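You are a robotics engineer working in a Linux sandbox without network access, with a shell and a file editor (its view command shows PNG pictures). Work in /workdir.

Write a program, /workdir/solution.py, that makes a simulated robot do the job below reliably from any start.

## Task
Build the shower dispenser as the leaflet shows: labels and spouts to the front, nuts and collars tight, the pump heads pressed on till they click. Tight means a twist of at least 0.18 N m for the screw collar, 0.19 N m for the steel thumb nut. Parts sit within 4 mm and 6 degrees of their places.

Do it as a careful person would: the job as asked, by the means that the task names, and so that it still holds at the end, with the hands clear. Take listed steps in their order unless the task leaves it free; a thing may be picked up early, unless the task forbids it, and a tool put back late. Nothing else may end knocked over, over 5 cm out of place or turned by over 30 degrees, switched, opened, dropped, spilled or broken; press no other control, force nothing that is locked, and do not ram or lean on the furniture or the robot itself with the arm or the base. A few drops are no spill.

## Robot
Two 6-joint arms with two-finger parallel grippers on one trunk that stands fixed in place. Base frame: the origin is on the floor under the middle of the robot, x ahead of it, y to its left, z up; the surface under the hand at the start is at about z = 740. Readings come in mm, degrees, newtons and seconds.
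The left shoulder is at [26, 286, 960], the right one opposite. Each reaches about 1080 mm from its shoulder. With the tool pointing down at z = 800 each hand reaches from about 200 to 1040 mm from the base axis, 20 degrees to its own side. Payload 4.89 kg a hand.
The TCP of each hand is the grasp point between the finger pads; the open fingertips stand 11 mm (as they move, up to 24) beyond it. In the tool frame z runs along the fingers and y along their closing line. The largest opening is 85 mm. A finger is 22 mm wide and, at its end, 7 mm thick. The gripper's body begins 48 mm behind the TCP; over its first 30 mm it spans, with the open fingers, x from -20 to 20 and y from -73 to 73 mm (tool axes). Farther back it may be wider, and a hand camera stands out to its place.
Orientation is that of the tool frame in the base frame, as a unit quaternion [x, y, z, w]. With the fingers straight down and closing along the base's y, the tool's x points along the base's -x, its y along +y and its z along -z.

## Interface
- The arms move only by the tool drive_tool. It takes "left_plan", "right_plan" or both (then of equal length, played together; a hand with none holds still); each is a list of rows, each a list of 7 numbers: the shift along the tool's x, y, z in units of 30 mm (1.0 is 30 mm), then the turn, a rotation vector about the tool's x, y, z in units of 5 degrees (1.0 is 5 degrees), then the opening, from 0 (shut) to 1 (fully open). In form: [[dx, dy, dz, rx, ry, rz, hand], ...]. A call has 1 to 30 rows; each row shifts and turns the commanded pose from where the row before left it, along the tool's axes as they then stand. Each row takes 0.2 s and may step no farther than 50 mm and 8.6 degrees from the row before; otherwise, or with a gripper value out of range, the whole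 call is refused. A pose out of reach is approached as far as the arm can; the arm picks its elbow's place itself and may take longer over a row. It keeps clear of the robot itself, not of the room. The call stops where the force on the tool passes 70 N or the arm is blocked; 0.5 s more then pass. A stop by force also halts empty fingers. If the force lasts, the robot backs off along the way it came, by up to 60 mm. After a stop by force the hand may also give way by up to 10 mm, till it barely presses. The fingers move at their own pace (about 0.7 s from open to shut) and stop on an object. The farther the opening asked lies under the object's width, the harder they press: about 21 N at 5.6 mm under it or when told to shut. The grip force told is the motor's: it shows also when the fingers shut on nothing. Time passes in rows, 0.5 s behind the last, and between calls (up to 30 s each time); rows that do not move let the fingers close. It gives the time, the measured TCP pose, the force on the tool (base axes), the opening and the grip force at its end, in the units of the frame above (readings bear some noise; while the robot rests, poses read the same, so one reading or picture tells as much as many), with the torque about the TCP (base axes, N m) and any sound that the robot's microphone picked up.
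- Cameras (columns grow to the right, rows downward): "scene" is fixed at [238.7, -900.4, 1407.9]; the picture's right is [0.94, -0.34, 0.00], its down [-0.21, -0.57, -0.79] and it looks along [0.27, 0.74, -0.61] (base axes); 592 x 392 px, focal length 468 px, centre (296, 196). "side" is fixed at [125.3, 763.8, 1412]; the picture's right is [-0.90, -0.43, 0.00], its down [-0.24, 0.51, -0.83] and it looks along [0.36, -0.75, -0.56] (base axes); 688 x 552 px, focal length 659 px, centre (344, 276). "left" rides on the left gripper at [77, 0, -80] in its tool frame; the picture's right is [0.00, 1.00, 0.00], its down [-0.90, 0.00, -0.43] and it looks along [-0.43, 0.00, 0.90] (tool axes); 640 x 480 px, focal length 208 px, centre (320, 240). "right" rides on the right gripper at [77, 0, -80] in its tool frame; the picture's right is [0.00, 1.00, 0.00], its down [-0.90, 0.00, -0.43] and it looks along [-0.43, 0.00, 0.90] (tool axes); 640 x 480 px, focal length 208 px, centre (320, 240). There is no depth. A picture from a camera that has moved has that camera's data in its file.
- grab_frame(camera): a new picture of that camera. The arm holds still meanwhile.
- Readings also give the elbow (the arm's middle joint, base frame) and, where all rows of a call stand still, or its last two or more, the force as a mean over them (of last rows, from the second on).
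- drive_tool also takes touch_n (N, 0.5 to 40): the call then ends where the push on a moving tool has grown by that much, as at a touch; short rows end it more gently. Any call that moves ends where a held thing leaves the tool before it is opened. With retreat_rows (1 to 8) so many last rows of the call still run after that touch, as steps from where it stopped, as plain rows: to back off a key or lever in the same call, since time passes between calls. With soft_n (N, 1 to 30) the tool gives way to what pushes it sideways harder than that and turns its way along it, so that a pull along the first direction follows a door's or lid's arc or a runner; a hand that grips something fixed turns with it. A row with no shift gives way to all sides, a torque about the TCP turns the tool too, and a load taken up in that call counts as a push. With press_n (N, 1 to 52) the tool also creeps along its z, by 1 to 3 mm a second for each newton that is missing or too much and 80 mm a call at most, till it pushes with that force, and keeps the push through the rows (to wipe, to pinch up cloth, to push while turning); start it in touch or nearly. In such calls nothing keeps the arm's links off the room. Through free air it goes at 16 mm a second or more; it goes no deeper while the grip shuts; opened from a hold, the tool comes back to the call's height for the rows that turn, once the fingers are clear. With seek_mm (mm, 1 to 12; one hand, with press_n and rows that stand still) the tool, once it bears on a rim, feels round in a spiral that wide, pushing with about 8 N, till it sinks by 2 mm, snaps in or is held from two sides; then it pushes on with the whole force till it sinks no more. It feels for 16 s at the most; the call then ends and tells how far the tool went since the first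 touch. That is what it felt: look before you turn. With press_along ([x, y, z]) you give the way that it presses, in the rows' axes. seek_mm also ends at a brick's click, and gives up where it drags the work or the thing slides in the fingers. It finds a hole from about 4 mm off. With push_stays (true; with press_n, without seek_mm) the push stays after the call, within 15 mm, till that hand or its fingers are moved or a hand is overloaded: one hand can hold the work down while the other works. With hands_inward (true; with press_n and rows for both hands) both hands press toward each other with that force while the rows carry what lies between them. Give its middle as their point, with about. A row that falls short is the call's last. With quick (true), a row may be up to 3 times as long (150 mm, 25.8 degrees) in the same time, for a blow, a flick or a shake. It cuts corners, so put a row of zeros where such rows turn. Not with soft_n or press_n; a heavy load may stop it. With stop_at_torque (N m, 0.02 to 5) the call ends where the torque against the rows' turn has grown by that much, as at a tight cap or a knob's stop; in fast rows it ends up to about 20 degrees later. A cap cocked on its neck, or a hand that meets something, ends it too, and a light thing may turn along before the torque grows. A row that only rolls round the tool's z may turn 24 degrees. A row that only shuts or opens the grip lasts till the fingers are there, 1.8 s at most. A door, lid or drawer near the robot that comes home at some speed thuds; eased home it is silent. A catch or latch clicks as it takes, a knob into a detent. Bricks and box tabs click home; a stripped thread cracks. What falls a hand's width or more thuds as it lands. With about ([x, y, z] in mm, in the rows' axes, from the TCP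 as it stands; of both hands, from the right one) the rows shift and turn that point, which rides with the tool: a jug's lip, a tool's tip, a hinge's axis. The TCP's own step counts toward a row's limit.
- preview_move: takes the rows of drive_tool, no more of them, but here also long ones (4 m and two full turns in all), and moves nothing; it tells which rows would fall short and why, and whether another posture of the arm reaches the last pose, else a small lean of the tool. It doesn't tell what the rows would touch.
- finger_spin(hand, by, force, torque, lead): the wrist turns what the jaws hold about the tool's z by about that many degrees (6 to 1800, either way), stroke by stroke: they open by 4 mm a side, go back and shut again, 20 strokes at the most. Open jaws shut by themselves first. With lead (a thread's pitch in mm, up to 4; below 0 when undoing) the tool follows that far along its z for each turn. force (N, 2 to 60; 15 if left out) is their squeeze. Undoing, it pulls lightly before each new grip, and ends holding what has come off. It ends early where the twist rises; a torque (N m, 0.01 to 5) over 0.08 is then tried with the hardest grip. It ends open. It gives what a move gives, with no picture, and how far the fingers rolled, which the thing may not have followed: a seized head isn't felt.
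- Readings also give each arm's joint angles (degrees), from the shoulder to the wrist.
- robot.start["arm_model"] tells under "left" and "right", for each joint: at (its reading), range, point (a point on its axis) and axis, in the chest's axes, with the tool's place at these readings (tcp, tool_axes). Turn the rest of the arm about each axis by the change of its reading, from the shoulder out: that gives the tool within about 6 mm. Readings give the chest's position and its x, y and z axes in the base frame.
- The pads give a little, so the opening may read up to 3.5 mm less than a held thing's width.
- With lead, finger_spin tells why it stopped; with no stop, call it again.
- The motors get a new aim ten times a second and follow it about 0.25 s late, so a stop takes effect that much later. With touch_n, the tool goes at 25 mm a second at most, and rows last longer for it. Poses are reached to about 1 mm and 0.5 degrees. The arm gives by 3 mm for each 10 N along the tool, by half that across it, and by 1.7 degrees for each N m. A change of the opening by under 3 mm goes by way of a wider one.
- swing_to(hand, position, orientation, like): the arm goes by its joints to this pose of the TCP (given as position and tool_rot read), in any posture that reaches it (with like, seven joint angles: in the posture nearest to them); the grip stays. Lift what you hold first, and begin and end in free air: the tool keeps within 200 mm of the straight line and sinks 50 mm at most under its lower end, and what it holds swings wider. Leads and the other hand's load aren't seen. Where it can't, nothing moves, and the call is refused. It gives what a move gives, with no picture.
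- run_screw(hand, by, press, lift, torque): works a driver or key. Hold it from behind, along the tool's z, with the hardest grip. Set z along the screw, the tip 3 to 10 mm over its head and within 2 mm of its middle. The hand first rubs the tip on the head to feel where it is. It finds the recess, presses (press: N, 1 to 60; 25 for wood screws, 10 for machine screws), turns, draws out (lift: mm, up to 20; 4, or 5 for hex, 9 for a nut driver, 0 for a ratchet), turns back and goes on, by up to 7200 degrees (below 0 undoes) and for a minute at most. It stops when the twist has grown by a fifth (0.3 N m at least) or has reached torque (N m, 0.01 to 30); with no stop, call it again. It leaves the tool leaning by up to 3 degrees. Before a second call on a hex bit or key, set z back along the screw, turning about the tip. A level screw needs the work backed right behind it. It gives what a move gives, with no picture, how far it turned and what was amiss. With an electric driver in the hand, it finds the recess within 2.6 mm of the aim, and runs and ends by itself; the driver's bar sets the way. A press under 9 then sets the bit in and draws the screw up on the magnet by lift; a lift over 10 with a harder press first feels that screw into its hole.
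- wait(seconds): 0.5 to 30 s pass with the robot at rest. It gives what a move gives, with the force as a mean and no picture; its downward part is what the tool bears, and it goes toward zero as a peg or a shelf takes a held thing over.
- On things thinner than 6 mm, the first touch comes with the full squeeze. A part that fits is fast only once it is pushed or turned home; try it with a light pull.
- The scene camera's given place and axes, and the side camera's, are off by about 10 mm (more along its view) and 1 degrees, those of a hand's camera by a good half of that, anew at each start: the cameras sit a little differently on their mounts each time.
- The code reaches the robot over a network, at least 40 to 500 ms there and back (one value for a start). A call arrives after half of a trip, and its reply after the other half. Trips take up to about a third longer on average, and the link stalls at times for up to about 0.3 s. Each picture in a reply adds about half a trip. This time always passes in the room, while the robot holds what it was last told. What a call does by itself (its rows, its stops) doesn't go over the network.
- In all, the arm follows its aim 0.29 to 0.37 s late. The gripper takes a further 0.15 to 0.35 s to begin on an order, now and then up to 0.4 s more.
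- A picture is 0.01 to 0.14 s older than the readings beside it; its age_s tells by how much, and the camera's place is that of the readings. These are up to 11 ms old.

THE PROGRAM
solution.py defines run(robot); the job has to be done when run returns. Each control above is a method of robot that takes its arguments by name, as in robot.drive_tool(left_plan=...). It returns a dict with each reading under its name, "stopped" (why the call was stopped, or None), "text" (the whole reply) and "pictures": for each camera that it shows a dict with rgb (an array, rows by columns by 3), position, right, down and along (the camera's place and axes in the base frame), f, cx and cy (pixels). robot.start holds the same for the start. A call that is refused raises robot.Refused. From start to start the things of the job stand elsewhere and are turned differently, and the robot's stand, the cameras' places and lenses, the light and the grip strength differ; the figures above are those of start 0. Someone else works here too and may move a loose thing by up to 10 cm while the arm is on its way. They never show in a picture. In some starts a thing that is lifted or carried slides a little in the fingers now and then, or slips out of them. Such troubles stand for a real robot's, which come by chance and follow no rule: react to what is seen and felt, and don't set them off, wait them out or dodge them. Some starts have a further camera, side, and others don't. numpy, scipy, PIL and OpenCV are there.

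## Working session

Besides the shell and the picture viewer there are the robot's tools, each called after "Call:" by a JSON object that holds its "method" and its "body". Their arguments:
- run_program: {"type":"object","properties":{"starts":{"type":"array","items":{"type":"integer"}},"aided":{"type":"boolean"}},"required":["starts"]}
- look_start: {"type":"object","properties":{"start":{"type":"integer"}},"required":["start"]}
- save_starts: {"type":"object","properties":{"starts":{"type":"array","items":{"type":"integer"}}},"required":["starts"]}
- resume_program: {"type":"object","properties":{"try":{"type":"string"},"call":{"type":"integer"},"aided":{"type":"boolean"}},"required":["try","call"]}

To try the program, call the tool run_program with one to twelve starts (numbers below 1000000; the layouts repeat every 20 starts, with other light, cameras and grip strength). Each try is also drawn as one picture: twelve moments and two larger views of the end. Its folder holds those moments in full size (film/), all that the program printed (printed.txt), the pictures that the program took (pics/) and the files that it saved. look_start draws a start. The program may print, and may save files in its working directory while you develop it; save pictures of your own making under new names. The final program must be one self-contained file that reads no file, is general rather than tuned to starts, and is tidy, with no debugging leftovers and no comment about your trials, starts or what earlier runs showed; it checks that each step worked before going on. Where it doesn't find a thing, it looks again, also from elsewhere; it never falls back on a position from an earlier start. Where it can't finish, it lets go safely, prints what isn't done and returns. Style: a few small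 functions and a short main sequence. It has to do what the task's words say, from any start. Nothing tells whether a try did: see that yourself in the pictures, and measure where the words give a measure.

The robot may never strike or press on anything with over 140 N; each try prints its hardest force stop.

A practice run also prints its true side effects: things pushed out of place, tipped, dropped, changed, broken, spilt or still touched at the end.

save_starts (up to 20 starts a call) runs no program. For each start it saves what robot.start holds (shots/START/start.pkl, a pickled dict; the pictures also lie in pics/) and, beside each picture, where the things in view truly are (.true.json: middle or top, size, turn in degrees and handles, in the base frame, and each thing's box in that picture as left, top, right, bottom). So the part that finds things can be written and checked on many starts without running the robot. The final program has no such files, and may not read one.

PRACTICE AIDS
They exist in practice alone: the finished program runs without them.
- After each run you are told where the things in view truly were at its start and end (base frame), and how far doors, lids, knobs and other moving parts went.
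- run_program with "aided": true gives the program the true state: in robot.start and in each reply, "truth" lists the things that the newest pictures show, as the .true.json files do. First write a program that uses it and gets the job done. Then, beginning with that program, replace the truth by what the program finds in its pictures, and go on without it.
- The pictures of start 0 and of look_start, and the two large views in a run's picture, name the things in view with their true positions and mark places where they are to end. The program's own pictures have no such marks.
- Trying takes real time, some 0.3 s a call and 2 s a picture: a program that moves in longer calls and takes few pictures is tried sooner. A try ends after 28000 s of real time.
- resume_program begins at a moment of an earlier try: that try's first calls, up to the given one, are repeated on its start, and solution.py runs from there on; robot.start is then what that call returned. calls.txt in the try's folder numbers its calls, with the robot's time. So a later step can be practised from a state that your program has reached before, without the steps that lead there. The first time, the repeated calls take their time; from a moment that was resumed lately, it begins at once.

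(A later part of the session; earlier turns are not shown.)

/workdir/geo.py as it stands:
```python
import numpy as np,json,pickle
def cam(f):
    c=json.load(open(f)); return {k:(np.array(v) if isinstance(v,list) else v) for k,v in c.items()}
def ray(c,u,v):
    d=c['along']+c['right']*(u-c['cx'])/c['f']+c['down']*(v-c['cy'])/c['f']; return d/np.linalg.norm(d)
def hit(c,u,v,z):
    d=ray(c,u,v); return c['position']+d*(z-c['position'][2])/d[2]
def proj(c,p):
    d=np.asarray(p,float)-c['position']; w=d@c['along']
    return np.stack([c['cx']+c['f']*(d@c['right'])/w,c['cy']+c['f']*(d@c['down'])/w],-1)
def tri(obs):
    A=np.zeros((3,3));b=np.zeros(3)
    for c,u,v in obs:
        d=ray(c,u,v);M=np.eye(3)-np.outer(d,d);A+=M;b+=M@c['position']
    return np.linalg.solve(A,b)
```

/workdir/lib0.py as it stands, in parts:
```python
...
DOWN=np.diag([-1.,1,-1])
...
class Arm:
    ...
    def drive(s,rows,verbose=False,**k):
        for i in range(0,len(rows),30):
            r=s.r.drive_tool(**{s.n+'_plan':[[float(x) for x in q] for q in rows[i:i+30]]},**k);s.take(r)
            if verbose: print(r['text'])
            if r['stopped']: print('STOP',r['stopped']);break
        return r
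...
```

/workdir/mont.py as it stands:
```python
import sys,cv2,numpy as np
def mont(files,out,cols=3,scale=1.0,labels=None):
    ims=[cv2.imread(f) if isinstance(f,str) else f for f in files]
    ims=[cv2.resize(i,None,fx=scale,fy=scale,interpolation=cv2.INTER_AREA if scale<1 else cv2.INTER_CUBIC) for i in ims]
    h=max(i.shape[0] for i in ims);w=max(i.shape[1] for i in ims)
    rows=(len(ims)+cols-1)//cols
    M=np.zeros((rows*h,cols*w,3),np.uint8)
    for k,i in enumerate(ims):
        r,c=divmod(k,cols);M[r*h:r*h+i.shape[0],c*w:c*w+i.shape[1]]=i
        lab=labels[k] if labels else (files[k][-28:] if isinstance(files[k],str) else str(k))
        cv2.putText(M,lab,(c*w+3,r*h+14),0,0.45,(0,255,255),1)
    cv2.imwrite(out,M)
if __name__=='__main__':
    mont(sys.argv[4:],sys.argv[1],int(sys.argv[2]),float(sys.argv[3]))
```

View /workdir/v/a.png

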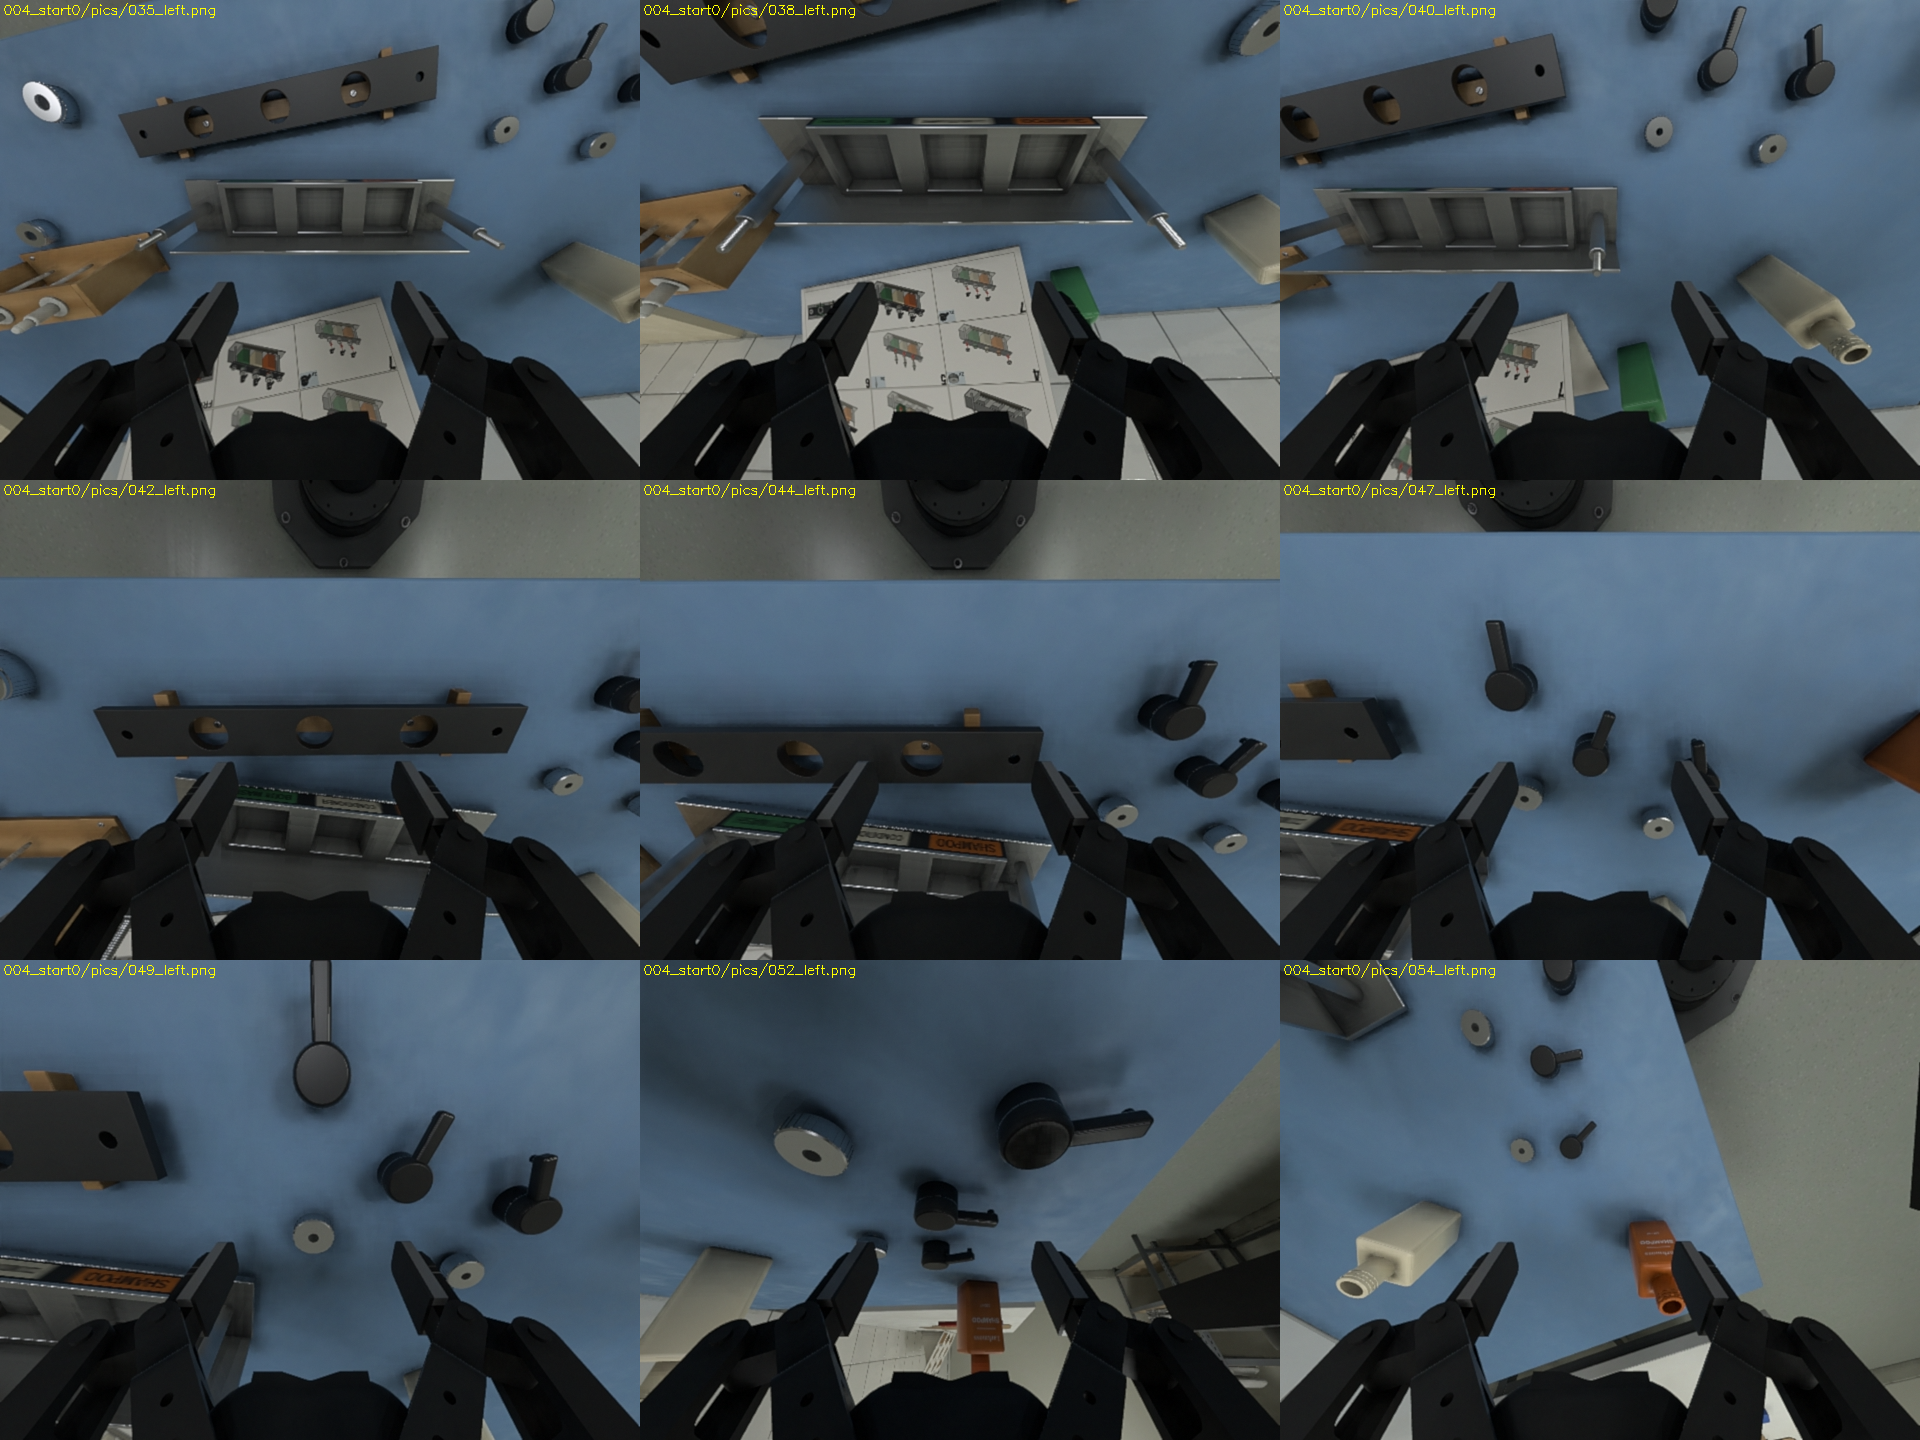

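View /workdir/v/b.png

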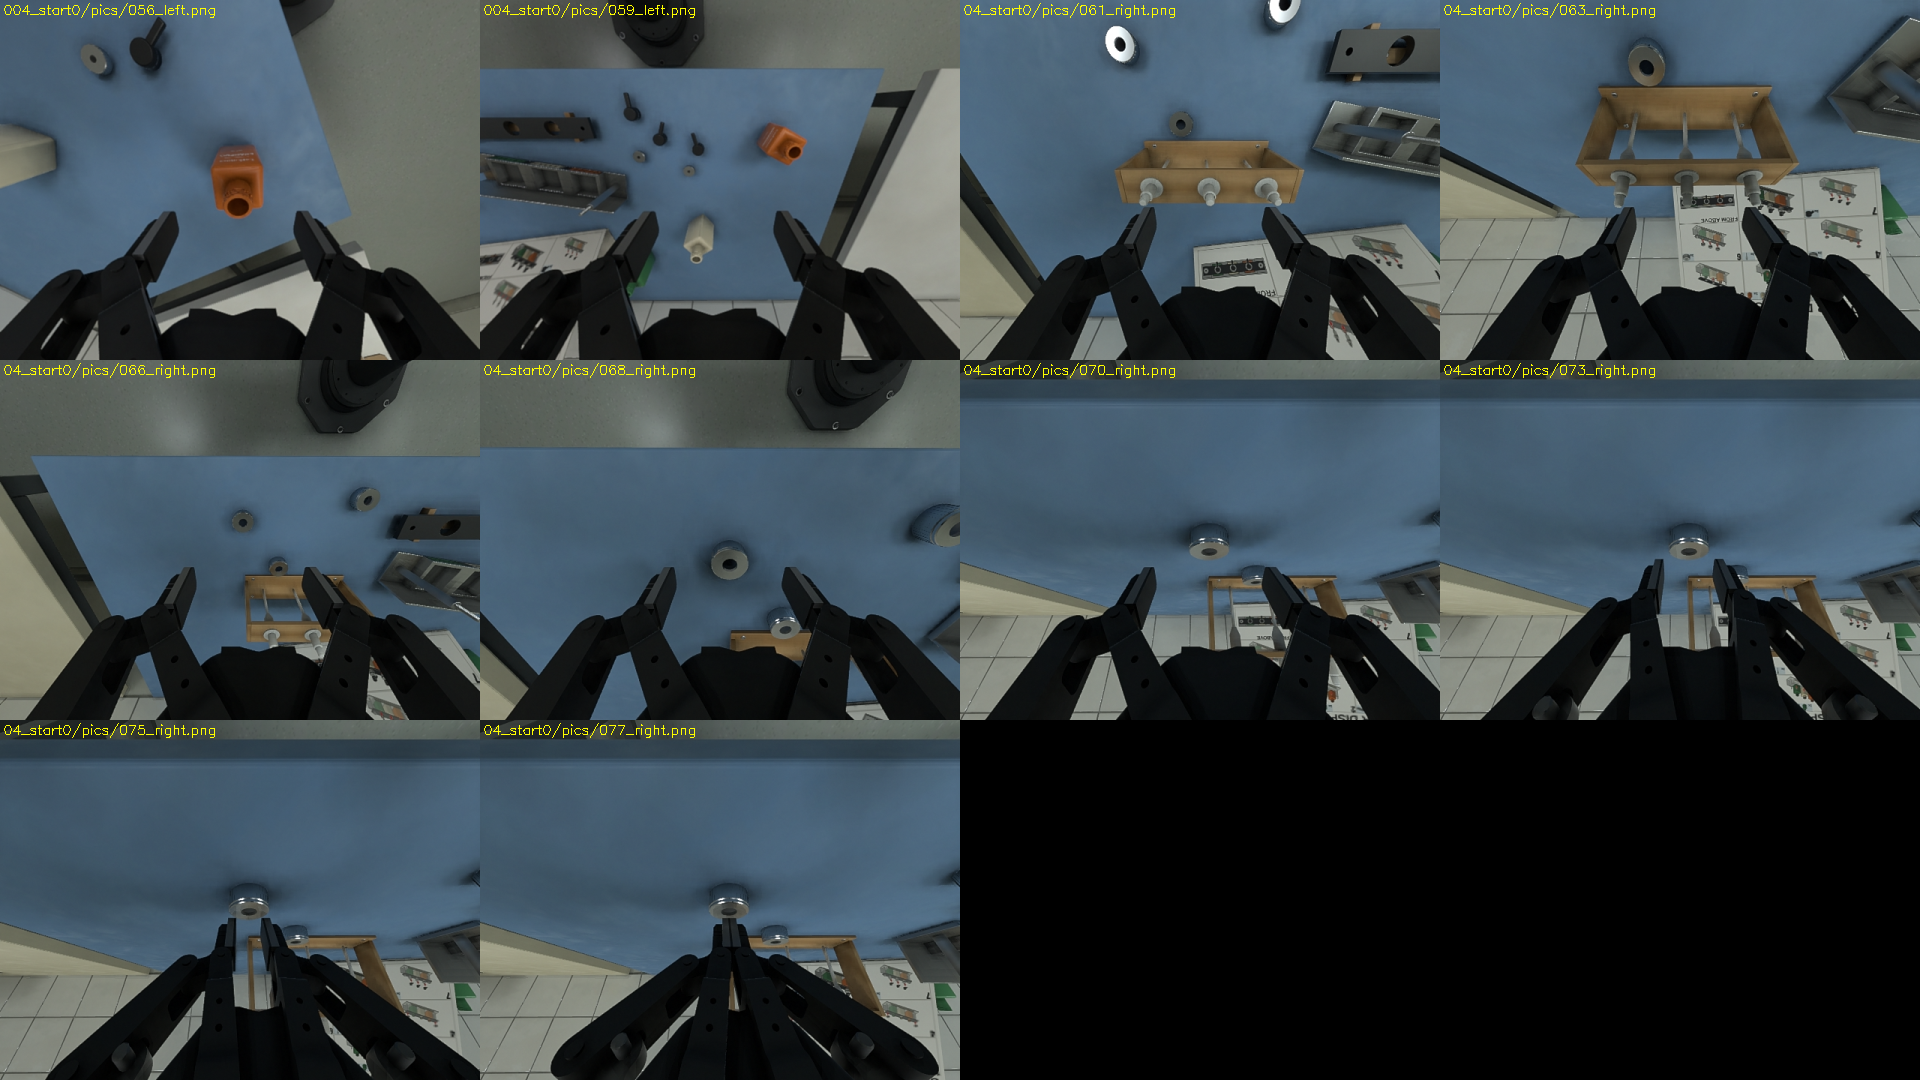

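```bash
cd /workdir; cat > ba1.py <<'E'
import cv2,glob,numpy as np,sys
from geo import *
from scipy.optimize import least_squares
from scipy.spatial.transform import Rotation as Rot
fs=sorted(glob.glob('runs/003_start0/pics/*right.png'))[1:11]
ims=[cv2.imread(f,0) for f in fs];cs=[cam(f[:-3]+'json') for f in fs]
sift=cv2.SIFT_create(contrastThreshold=0.02)
K=[]
for im in ims:
    m=np.zeros_like(im);m[:270]=255;m[270:370,260:400]=255
    K.append(sift.detectAndCompute(im,m))
pairs=[]
for i in range(len(fs)):
    for j in range(i+1,len(fs)):
        ms=[a for a,b in cv2.BFMatcher().knnMatch(K[i][1],K[j][1],k=2) if a.distance<.7*b.distance]
        if len(ms)<25: continue
        a=np.array([K[i][0][m.queryIdx].pt for m in ms]);b=np.array([K[j][0][m.trainIdx].pt for m in ms])
        H,inl=cv2.findHomography(a,b,cv2.RANSAC,1.0);inl=inl.ravel()>0
        if inl.sum()>25: pairs.append((i,j,a[inl],b[inl]))
print([(i,j,len(a)) for i,j,a,b in pairs])
def M(c): return np.stack([c['right'],c['down'],c['along']],1)
def res(x,free):
    n=np.array([1,x[0],x[1]]);d=x[2];dR=Rot.from_rotvec(x[3:6]*.01).as_matrix()
    P=[c['position']+(x[6+6*k:9+6*k] if free else 0) for k,c in enumerate(cs)]
    R=[M(c)@dR@(Rot.from_rotvec(np.radians(x[9+6*k:12+6*k])).as_matrix() if free else np.eye(3)) for k,c in enumerate(cs)]
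    out=[]
    for i,j,a,b in pairs:
        r=np.c_[(a+.5-[320,240])/208.3,np.ones(len(a))]@R[i].T
        X=P[i]+r*((d-P[i]@n)/(r@n))[:,None]
        q=(X-P[j])@R[j];out.append((q[:,:2]/q[:,2:]*208.3+[320,240]-.5-b).ravel())
    if free: out.append(x[6:]*np.tile([.2,.2,.2,1,1,1],len(cs)))
    return np.concatenate(out)
x0=np.r_[.17,-.58,310,0,0,0]
s=least_squares(res,x0,args=(0,),loss='soft_l1',f_scale=.5);print(s.x,np.median(abs(s.fun)),s.fun.std())
s=least_squares(res,np.r_[s.x,np.zeros(6*len(cs))],args=(1,),loss='soft_l1',f_scale=.5);print(s.x[:6],np.median(abs(s.fun)),s.fun.std());print(s.x[6:].reshape(-1,6).round(2))
E
python3 ba1.py
```

```text
[(0, 1, 83), (0, 2, 124), (0, 3, 101), (0, 4, 69), (0, 5, 134), (0, 6, 70), (0, 7, 41), (0, 8, 64), (0, 9, 54), (1, 2, 135), (1, 3, 105), (1, 4, 73), (1, 5, 81), (1, 6, 44), (2, 3, 165), (2, 4, 74), (2, 5, 115), (2, 6, 68), (2, 8, 28), (3, 4, 52), (3, 5, 92), (3, 6, 101), (4, 5, 119), (4, 6, 91), (4, 7, 88), (4, 8, 60), (4, 9, 39), (5, 6, 176), (5, 7, 78), (5, 8, 148), (5, 9, 110), (6, 7, 58), (6, 8, 99), (6, 9, 120), (7, 8, 55), (7, 9, 46), (8, 9, 94)]
[ 1.57322936e-01 -5.84928323e-01  3.00245931e+02  4.93128245e-01
  2.62422646e-01  2.62304931e-01] 0.2697008667141887 0.4543472433753347
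[ 1.55855730e-01 -5.83616050e-01  3.01522500e+02  3.63533605e-01
  2.07620155e-01  2.26327277e-01] 0.12318992153782915 0.2469368021692563
[[-0.05 -0.22 -0.02  0.03  0.    0.01]
 [ 0.01  0.02  0.02  0.01 -0.03  0.01]
 [ 0.18 -0.03 -0.1  -0.   -0.   -0.01]
 [-0.13  0.06 -0.01 -0.02  0.01 -0.01]
 [-0.03 -0.02 -0.09 -0.    0.    0.01]
 [-0.03 -0.11  0.02  0.01 -0.01  0.01]
 [-0.11  0.03  0.08 -0.05  0.11  0.01]
 [-0.24  0.18 -0.03 -0.04 -0.03  0.01]
 [ 0.45  0.08  0.1   0.04 -0.01 -0.  ]
 [-0.06  0.    0.02  0.03 -0.03 -0.02]]
```

```bash
cd /workdir; cat lib0.py > solution.py; cat >> solution.py <<'E'
def run(robot):
    L=Arm(robot,'left');A=Arm(robot,'right')
    rng=np.random.default_rng(0)
    def shift(a,d,n=1,hold=0):
        a.drive([[*(DOWN.T@np.array(d)/n/30),0,0,0,1]]*n+[[0]*6+[1]]*hold)
    cmd=L.p.copy()
    base=np.array([560,100,900.])
    for mode in ('fast','slow','iter1','iter.5'):
        for k in range(5):
            tgt=base+rng.uniform(-60,60,3)*[1,1,.2]
            if mode=='slow':
                shift(L,tgt+[0,0,20]-cmd,5);shift(L,[0,0,-20],15,1)
            else: shift(L,tgt-cmd,5,1)
            cmd=tgt.copy();errs=[(L.p-tgt).round(1).tolist()]
            if mode.startswith('iter'):
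                for it in range(6):
                    d=(tgt-L.p)*float(mode[4:]);shift(L,d);cmd+=d;errs.append((L.p-tgt).round(1).tolist())
            print(mode,errs)
    print(L.last['text'])
    for k in range(24):
        shift(L,[0.25,0,0]);print(L.p,L.last['left_joint angles'])
    for k in range(12):
        shift(L,[-0.25,0,0]);print(L.p,L.last['left_joint angles'])
E
```

```text
(no output)
```

Call:
{"method": "run_program", "body": {"starts": [0]}}

```text
start 0: the program ran to its end; ended at 144 s after 121 calls; force stops 0; side effects: none; picture: runs/005_start0/film.png
truly, at the start (base frame, mm): dispenser bracket middle [574.0, -76.0, 799.0], turned -100.0 degrees; orange shampoo bottle middle [487.0, 412.0, 796.0], turned -27.0 degrees; pump middle [599.0, -340.0, 809.0], turned -90.0 degrees; cream conditioner bottle middle [715.0, 253.0, 796.0], turned 126.0 degrees; pump middle [599.0, -400.0, 809.0], turned -90.0 degrees; green body wash bottle middle [837.0, 77.0, 796.0], turned 8.0 degrees; pump middle [599.0, -460.0, 809.0], turned -90.0 degrees; lock bar middle [464.0, -100.0, 756.0], turned -90.0 degrees; screw collar middle [422.0, -319.0, 749.0], turned -62.0 degrees; pump head middle [427.0, 134.0, 750.0], turned -89.0 degrees; screw collar middle [544.0, -436.0, 749.0], turned -85.0 degrees; pump head middle [476.0, 184.0, 750.0], turned -110.0 degrees; screw collar middle [456.0, -501.0, 749.0], turned -122.0 degrees; pump head middle [497.0, 254.0, 750.0], turned -75.0 degrees; steel thumb nut middle [524.0, 130.0, 747.0], turned -73.0 degrees; steel thumb nut middle [557.0, 234.0, 747.0], turned 7.0 degrees
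truly, at the end (base frame, mm): dispenser bracket middle [574.0, -76.0, 799.0], turned -100.0 degrees; orange shampoo bottle middle [487.0, 412.0, 796.0], turned -27.0 degrees; pump middle [599.0, -340.0, 809.0], turned -90.0 degrees; cream conditioner bottle middle [715.0, 253.0, 796.0], turned 126.0 degrees; pump middle [599.0, -400.0, 809.0], turned -90.0 degrees; green body wash bottle middle [837.0, 77.0, 796.0], turned 8.0 degrees; pump middle [599.0, -460.0, 809.0], turned -90.0 degrees; lock bar middle [464.0, -100.0, 756.0], turned -90.0 degrees; screw collar middle [422.0, -319.0, 749.0], turned -62.0 degrees; pump head middle [427.0, 134.0, 750.0], turned -89.0 degrees; screw collar middle [544.0, -436.0, 749.0], turned -85.0 degrees; pump head middle [476.0, 184.0, 750.0], turned -110.0 degrees; screw collar middle [456.0, -501.0, 749.0], turned -122.0 degrees; pump head middle [497.0, 254.0, 750.0], turned -75.0 degrees; steel thumb nut middle [524.0, 130.0, 747.0], turned -73.0 degrees; steel thumb nut middle [557.0, 234.0, 747.0], turned 7.0 degrees
6.8, 0.0, 101.7, 94.9, 90.0, 2.6]
right_elbow: [7.7, -415.6, 1382.8]
left joints allow a turn about the tool's z of: [190.0, -150.0]
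chest position: [-0.0, 0.1, 960.0]
chest axes: [[1.0, 0.0, 0.0], [0.0, 1.0, 0.0], [0.0, 0.0, 1.0]]
[595.6  67.9 889.5] [21.3, 27.1, 0.0, 94.7, 121.9, 90.0, 21.3]
[595.6  67.9 889.5] [21.3, 27.1, 0.0, 94.7, 121.9, 90.0, 21.3]
[595.6  67.9 889.5] [21.3, 27.1, 0.0, 94.7, 121.9, 90.0, 21.3]
[596.5  67.4 888.3] [21.3, 27.3, 0.0, 94.6, 121.9, 90.0, 21.3]
[596.4  67.4 888.4] [21.3, 27.3, 0.0, 94.6, 121.9, 90.0, 21.3]
[596.4  67.4 888.4] [21.3, 27.3, 0.0, 94.6, 121.9, 90.0, 21.3]
[596.2  67.4 889.4] [21.3, 27.2, 0.0, 94.6, 121.8, 90.0, 21.3]
[596.2  67.4 889.4] [21.3, 27.2, 0.0, 94.6, 121.8, 90.0, 21.3]
[596.2  67.4 889.4] [21.3, 27.2, 0.0, 94.6, 121.8, 90.0, 21.3]
[596.8  68.6 889.4] [21.2, 27.2, 0.0, 94.6, 121.8, 90.0, 21.2]
[597.6  68.2 889.6] [21.2, 27.3, 0.0, 94.4, 121.7, 90.0, 21.2]
[597.6  68.2 889.5] [21.2, 27.3, 0.0, 94.4, 121.8, 90.0, 21.2]
[597.6  68.2 889.5] [21.2, 27.3, 0.0, 94.4, 121.8, 90.0, 21.2]
[597.7  67.9 888.6] [21.2, 27.4, 0.0, 94.5, 121.9, 90.0, 21.2]
[598.8  67.8 888.6] [21.2, 27.5, 0.0, 94.3, 121.8, 90.0, 21.2]
[598.8  67.8 888.5] [21.2, 27.5, 0.0, 94.3, 121.8, 90.0, 21.2]
[598.7  67.8 888.5] [21.2, 27.5, 0.0, 94.3, 121.8, 90.0, 21.2]
[598.8  67.8 888.5] [21.2, 27.5, 0.0, 94.3, 121.8, 90.0, 21.2]
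[599.7  67.5 888.4] [21.2, 27.6, 0.0, 94.1, 121.7, 90.0, 21.2]
[599.6  67.5 888.4] [21.2, 27.6, 0.0, 94.1, 121.8, 90.0, 21.2]
[599.6  67.6 888.4] [21.2, 27.6, 0.0, 94.1, 121.8, 90.0, 21.2]
[599.6  67.6 888.4] [21.2, 27.6, 0.0, 94.1, 121.8, 90.0, 21.2]
[599.6  67.6 888.4] [21.2, 27.6, 0.0, 94.1, 121.8, 90.0, 21.2]
[600.1  68.5 888.3] [21.1, 27.6, 0.0, 94.2, 121.8, 90.0, 21.1]
[599.5  67.4 888.5] [21.2, 27.6, 0.0, 94.1, 121.7, 90.0, 21.2]
[599.6  67.5 888.5] [21.2, 27.6, 0.0, 94.1, 121.7, 90.0, 21.2]
[599.3  66.4 889.5] [21.2, 27.6, 0.0, 94.0, 121.6, 90.0, 21.3]
[598.4  66.6 888.5] [21.2, 27.5, 0.0, 94.2, 121.8, 90.0, 21.3]
[598.4  66.6 888.5] [21.2, 27.5, 0.0, 94.2, 121.8, 90.0, 21.3]
[598.9  67.8 888.4] [21.2, 27.5, 0.0, 94.3, 121.8, 90.0, 21.2]
[598.3  66.6 888.6] [21.3, 27.5, 0.0, 94.2, 121.8, 90.0, 21.3]
[597.5  67.3 888.6] [21.3, 27.4, 0.0, 94.4, 121.9, 90.0, 21.3]
[597.6  67.3 888.7] [21.3, 27.4, 0.0, 94.4, 121.8, 90.0, 21.3]
[597.6  67.3 888.7] [21.3, 27.4, 0.0, 94.4, 121.8, 90.0, 21.3]
[597.6  67.3 888.7] [21.3, 27.4, 0.0, 94.4, 121.8, 90.0, 21.3]
[597.6  67.3 888.7] [21.3, 27.4, 0.0, 94.4, 121.8, 90.0, 21.3]
```

```bash
cd /workdir; cat runs/005_start0/printed.txt | grep -v -e right -e chest
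```

```text
fast [[-0.8, -0.2, 0.9]]
fast [[0.4, 0.3, 1.8]]
fast [[0.8, 0.3, -0.8]]
fast [[0.4, 0.3, 0.0]]
fast [[1.4, 0.7, -0.7]]
slow [[0.3, -0.1, 0.3]]
slow [[0.5, -1.4, 1.5]]
slow [[-0.0, -0.9, 1.9]]
slow [[0.2, 1.3, 1.9]]
slow [[-0.3, 0.0, 2.2]]
iter1 [[-0.4, 1.6, 1.9], [0.3, -0.7, -0.0], [1.3, -0.1, -0.0], [-0.6, 0.2, 0.1], [-0.3, -1.0, 0.1], [-0.4, 1.1, -0.1], [0.3, -0.1, 0.1]]
iter1 [[1.0, 0.3, 2.8], [-0.2, -0.7, -0.7], [0.4, 0.4, -0.1], [-1.1, -0.1, -0.0], [0.8, 0.3, 0.6], [-0.6, -0.4, 0.6], [0.4, -0.9, -0.3]]
iter1 [[1.8, -1.4, 1.8], [0.2, -0.0, 0.5], [0.3, 0.2, -0.7], [-1.1, -0.2, -0.3], [-0.8, 0.6, 0.3], [0.2, 0.2, 0.4], [0.2, 0.2, 0.4]]
iter1 [[-0.3, -1.2, 2.4], [0.5, -0.4, -0.5], [-0.7, 0.0, -0.7], [0.4, -0.5, -0.5], [0.8, 0.5, -0.5], [0.3, -0.3, 0.2], [-0.6, 0.2, 0.5]]
iter1 [[-0.8, -1.2, 0.7], [0.4, -0.5, 0.5], [1.0, 0.5, 0.6], [-0.0, 0.8, -0.3], [-0.4, -0.1, -0.3], [-0.4, -0.1, 0.6], [-0.4, -0.2, -0.2]]
iter.5 [[-0.3, -2.1, 1.4], [0.5, -0.9, 1.5], [-0.4, 0.5, 0.6], [-0.1, 0.2, -0.5], [-0.1, 0.4, 0.5], [-0.1, 0.4, 0.4], [0.6, 0.0, 0.6]]
iter.5 [[0.0, -0.5, 3.1], [0.2, -0.6, 2.1], [0.2, -0.5, -0.2], [-0.7, 0.6, 0.3], [0.5, 0.3, -0.9], [0.4, 0.3, -0.8], [-0.4, 0.6, -0.9]]
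iter.5 [[-1.6, -0.5, 2.3], [-0.2, 0.1, 1.1], [-0.2, 0.1, 0.2], [0.6, -0.4, 0.1], [0.7, -0.2, -0.8], [0.8, -0.5, 0.3], [-0.1, 0.0, 0.4]]
iter.5 [[-0.9, -1.4, 1.8], [-0.3, -0.3, 1.2], [0.6, -0.5, 0.8], [0.6, -0.5, 0.8], [-0.4, -0.2, -0.0], [-0.6, -0.4, -0.9], [0.8, 0.1, -0.2]]
iter.5 [[-0.5, -0.9, 1.3], [-0.5, -0.9, 1.4], [0.6, -1.3, 0.3], [0.1, 0.4, 1.1], [0.2, 0.3, 1.0], [0.0, 0.2, 0.2], [0.0, 0.2, 0.3]]
time: 111.5
left_position: [595.6, 67.9, 889.5]
left_tool_rot: [0.0, 1.0, 0.0, 0.0]
left_ft_force: [0.5, 0.3, 0.0]
left_torque: [-0.02, 0.01, -0.05]
left_gripper_width: 85.0
left_grasp_force: 0.1
left_joint angles: [21.3, 27.1, 0.0, 94.7, 121.9, 90.0, 21.3]
left_elbow: [237.7, 339.2, 1334.8]
left joints allow a turn about the tool's z of: [190.0, -150.0]
[595.6  67.9 889.5] [21.3, 27.1, 0.0, 94.7, 121.9, 90.0, 21.3]
[595.6  67.9 889.5] [21.3, 27.1, 0.0, 94.7, 121.9, 90.0, 21.3]
[595.6  67.9 889.5] [21.3, 27.1, 0.0, 94.7, 121.9, 90.0, 21.3]
[596.5  67.4 888.3] [21.3, 27.3, 0.0, 94.6, 121.9, 90.0, 21.3]
[596.4  67.4 888.4] [21.3, 27.3, 0.0, 94.6, 121.9, 90.0, 21.3]
[596.4  67.4 888.4] [21.3, 27.3, 0.0, 94.6, 121.9, 90.0, 21.3]
[596.2  67.4 889.4] [21.3, 27.2, 0.0, 94.6, 121.8, 90.0, 21.3]
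[596.2  67.4 889.4] [21.3, 27.2, 0.0, 94.6, 121.8, 90.0, 21.3]
[596.2  67.4 889.4] [21.3, 27.2, 0.0, 94.6, 121.8, 90.0, 21.3]
[596.8  68.6 889.4] [21.2, 27.2, 0.0, 94.6, 121.8, 90.0, 21.2]
[597.6  68.2 889.6] [21.2, 27.3, 0.0, 94.4, 121.7, 90.0, 21.2]
[597.6  68.2 889.5] [21.2, 27.3, 0.0, 94.4, 121.8, 90.0, 21.2]
[597.6  68.2 889.5] [21.2, 27.3, 0.0, 94.4, 121.8, 90.0, 21.2]
[597.7  67.9 888.6] [21.2, 27.4, 0.0, 94.5, 121.9, 90.0, 21.2]
[598.8  67.8 888.6] [21.2, 27.5, 0.0, 94.3, 121.8, 90.0, 21.2]
[598.8  67.8 888.5] [21.2, 27.5, 0.0, 94.3, 121.8, 90.0, 21.2]
[598.7  67.8 888.5] [21.2, 27.5, 0.0, 94.3, 121.8, 90.0, 21.2]
[598.8  67.8 888.5] [21.2, 27.5, 0.0, 94.3, 121.8, 90.0, 21.2]
[599.7  67.5 888.4] [21.2, 27.6, 0.0, 94.1, 121.7, 90.0, 21.2]
[599.6  67.5 888.4] [21.2, 27.6, 0.0, 94.1, 121.8, 90.0, 21.2]
[599.6  67.6 888.4] [21.2, 27.6, 0.0, 94.1, 121.8, 90.0, 21.2]
[599.6  67.6 888.4] [21.2, 27.6, 0.0, 94.1, 121.8, 90.0, 21.2]
[599.6  67.6 888.4] [21.2, 27.6, 0.0, 94.1, 121.8, 90.0, 21.2]
[600.1  68.5 888.3] [21.1, 27.6, 0.0, 94.2, 121.8, 90.0, 21.1]
[599.5  67.4 888.5] [21.2, 27.6, 0.0, 94.1, 121.7, 90.0, 21.2]
[599.6  67.5 888.5] [21.2, 27.6, 0.0, 94.1, 121.7, 90.0, 21.2]
[599.3  66.4 889.5] [21.2, 27.6, 0.0, 94.0, 121.6, 90.0, 21.3]
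[598.4  66.6 888.5] [21.2, 27.5, 0.0, 94.2, 121.8, 90.0, 21.3]
[598.4  66.6 888.5] [21.2, 27.5, 0.0, 94.2, 121.8, 90.0, 21.3]
[598.9  67.8 888.4] [21.2, 27.5, 0.0, 94.3, 121.8, 90.0, 21.2]
[598.3  66.6 888.6] [21.3, 27.5, 0.0, 94.2, 121.8, 90.0, 21.3]
[597.5  67.3 888.6] [21.3, 27.4, 0.0, 94.4, 121.9, 90.0, 21.3]
[597.6  67.3 888.7] [21.3, 27.4, 0.0, 94.4, 121.8, 90.0, 21.3]
[597.6  67.3 888.7] [21.3, 27.4, 0.0, 94.4, 121.8, 90.0, 21.3]
[597.6  67.3 888.7] [21.3, 27.4, 0.0, 94.4, 121.8, 90.0, 21.3]
[597.6  67.3 888.7] [21.3, 27.4, 0.0, 94.4, 121.8, 90.0, 21.3]
```

```bash
cd /workdir; cat > crop.py <<'E'
import cv2,sys,numpy as np
from mont import mont
def crop(f,u0,v0,u1,v1,s=4,gamma=1.0,rot=False):
    im=(cv2.imread(f) if isinstance(f,str) else f)[v0:v1,u0:u1]
    im=(255*(im/255.)**gamma).astype(np.uint8)
    im=cv2.resize(im,None,fx=s,fy=s,interpolation=cv2.INTER_CUBIC)
    return cv2.rotate(im,cv2.ROTATE_180) if rot else im
E
python3 - <<'E'
from crop import *
P='runs/004_start0/pics/'
mont([crop(P+'038_left.png',70,100,560,270,3,.7),crop(P+'035_left.png',130,160,520,270,3.8,.7)],'v/a.png',1)
mont([crop(P+'052_left.png',120,100,520,320,2.2,.6,1),crop(P+'063_right.png',170,40,490,290,2.2,.8,1),crop(P+'054_left.png',40,230,200,350,4,.8,1),crop(P+'070_right.png',270,200,410,310,4,.8,1)],'v/b.png',2)
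E
```

```text
(no output)
```

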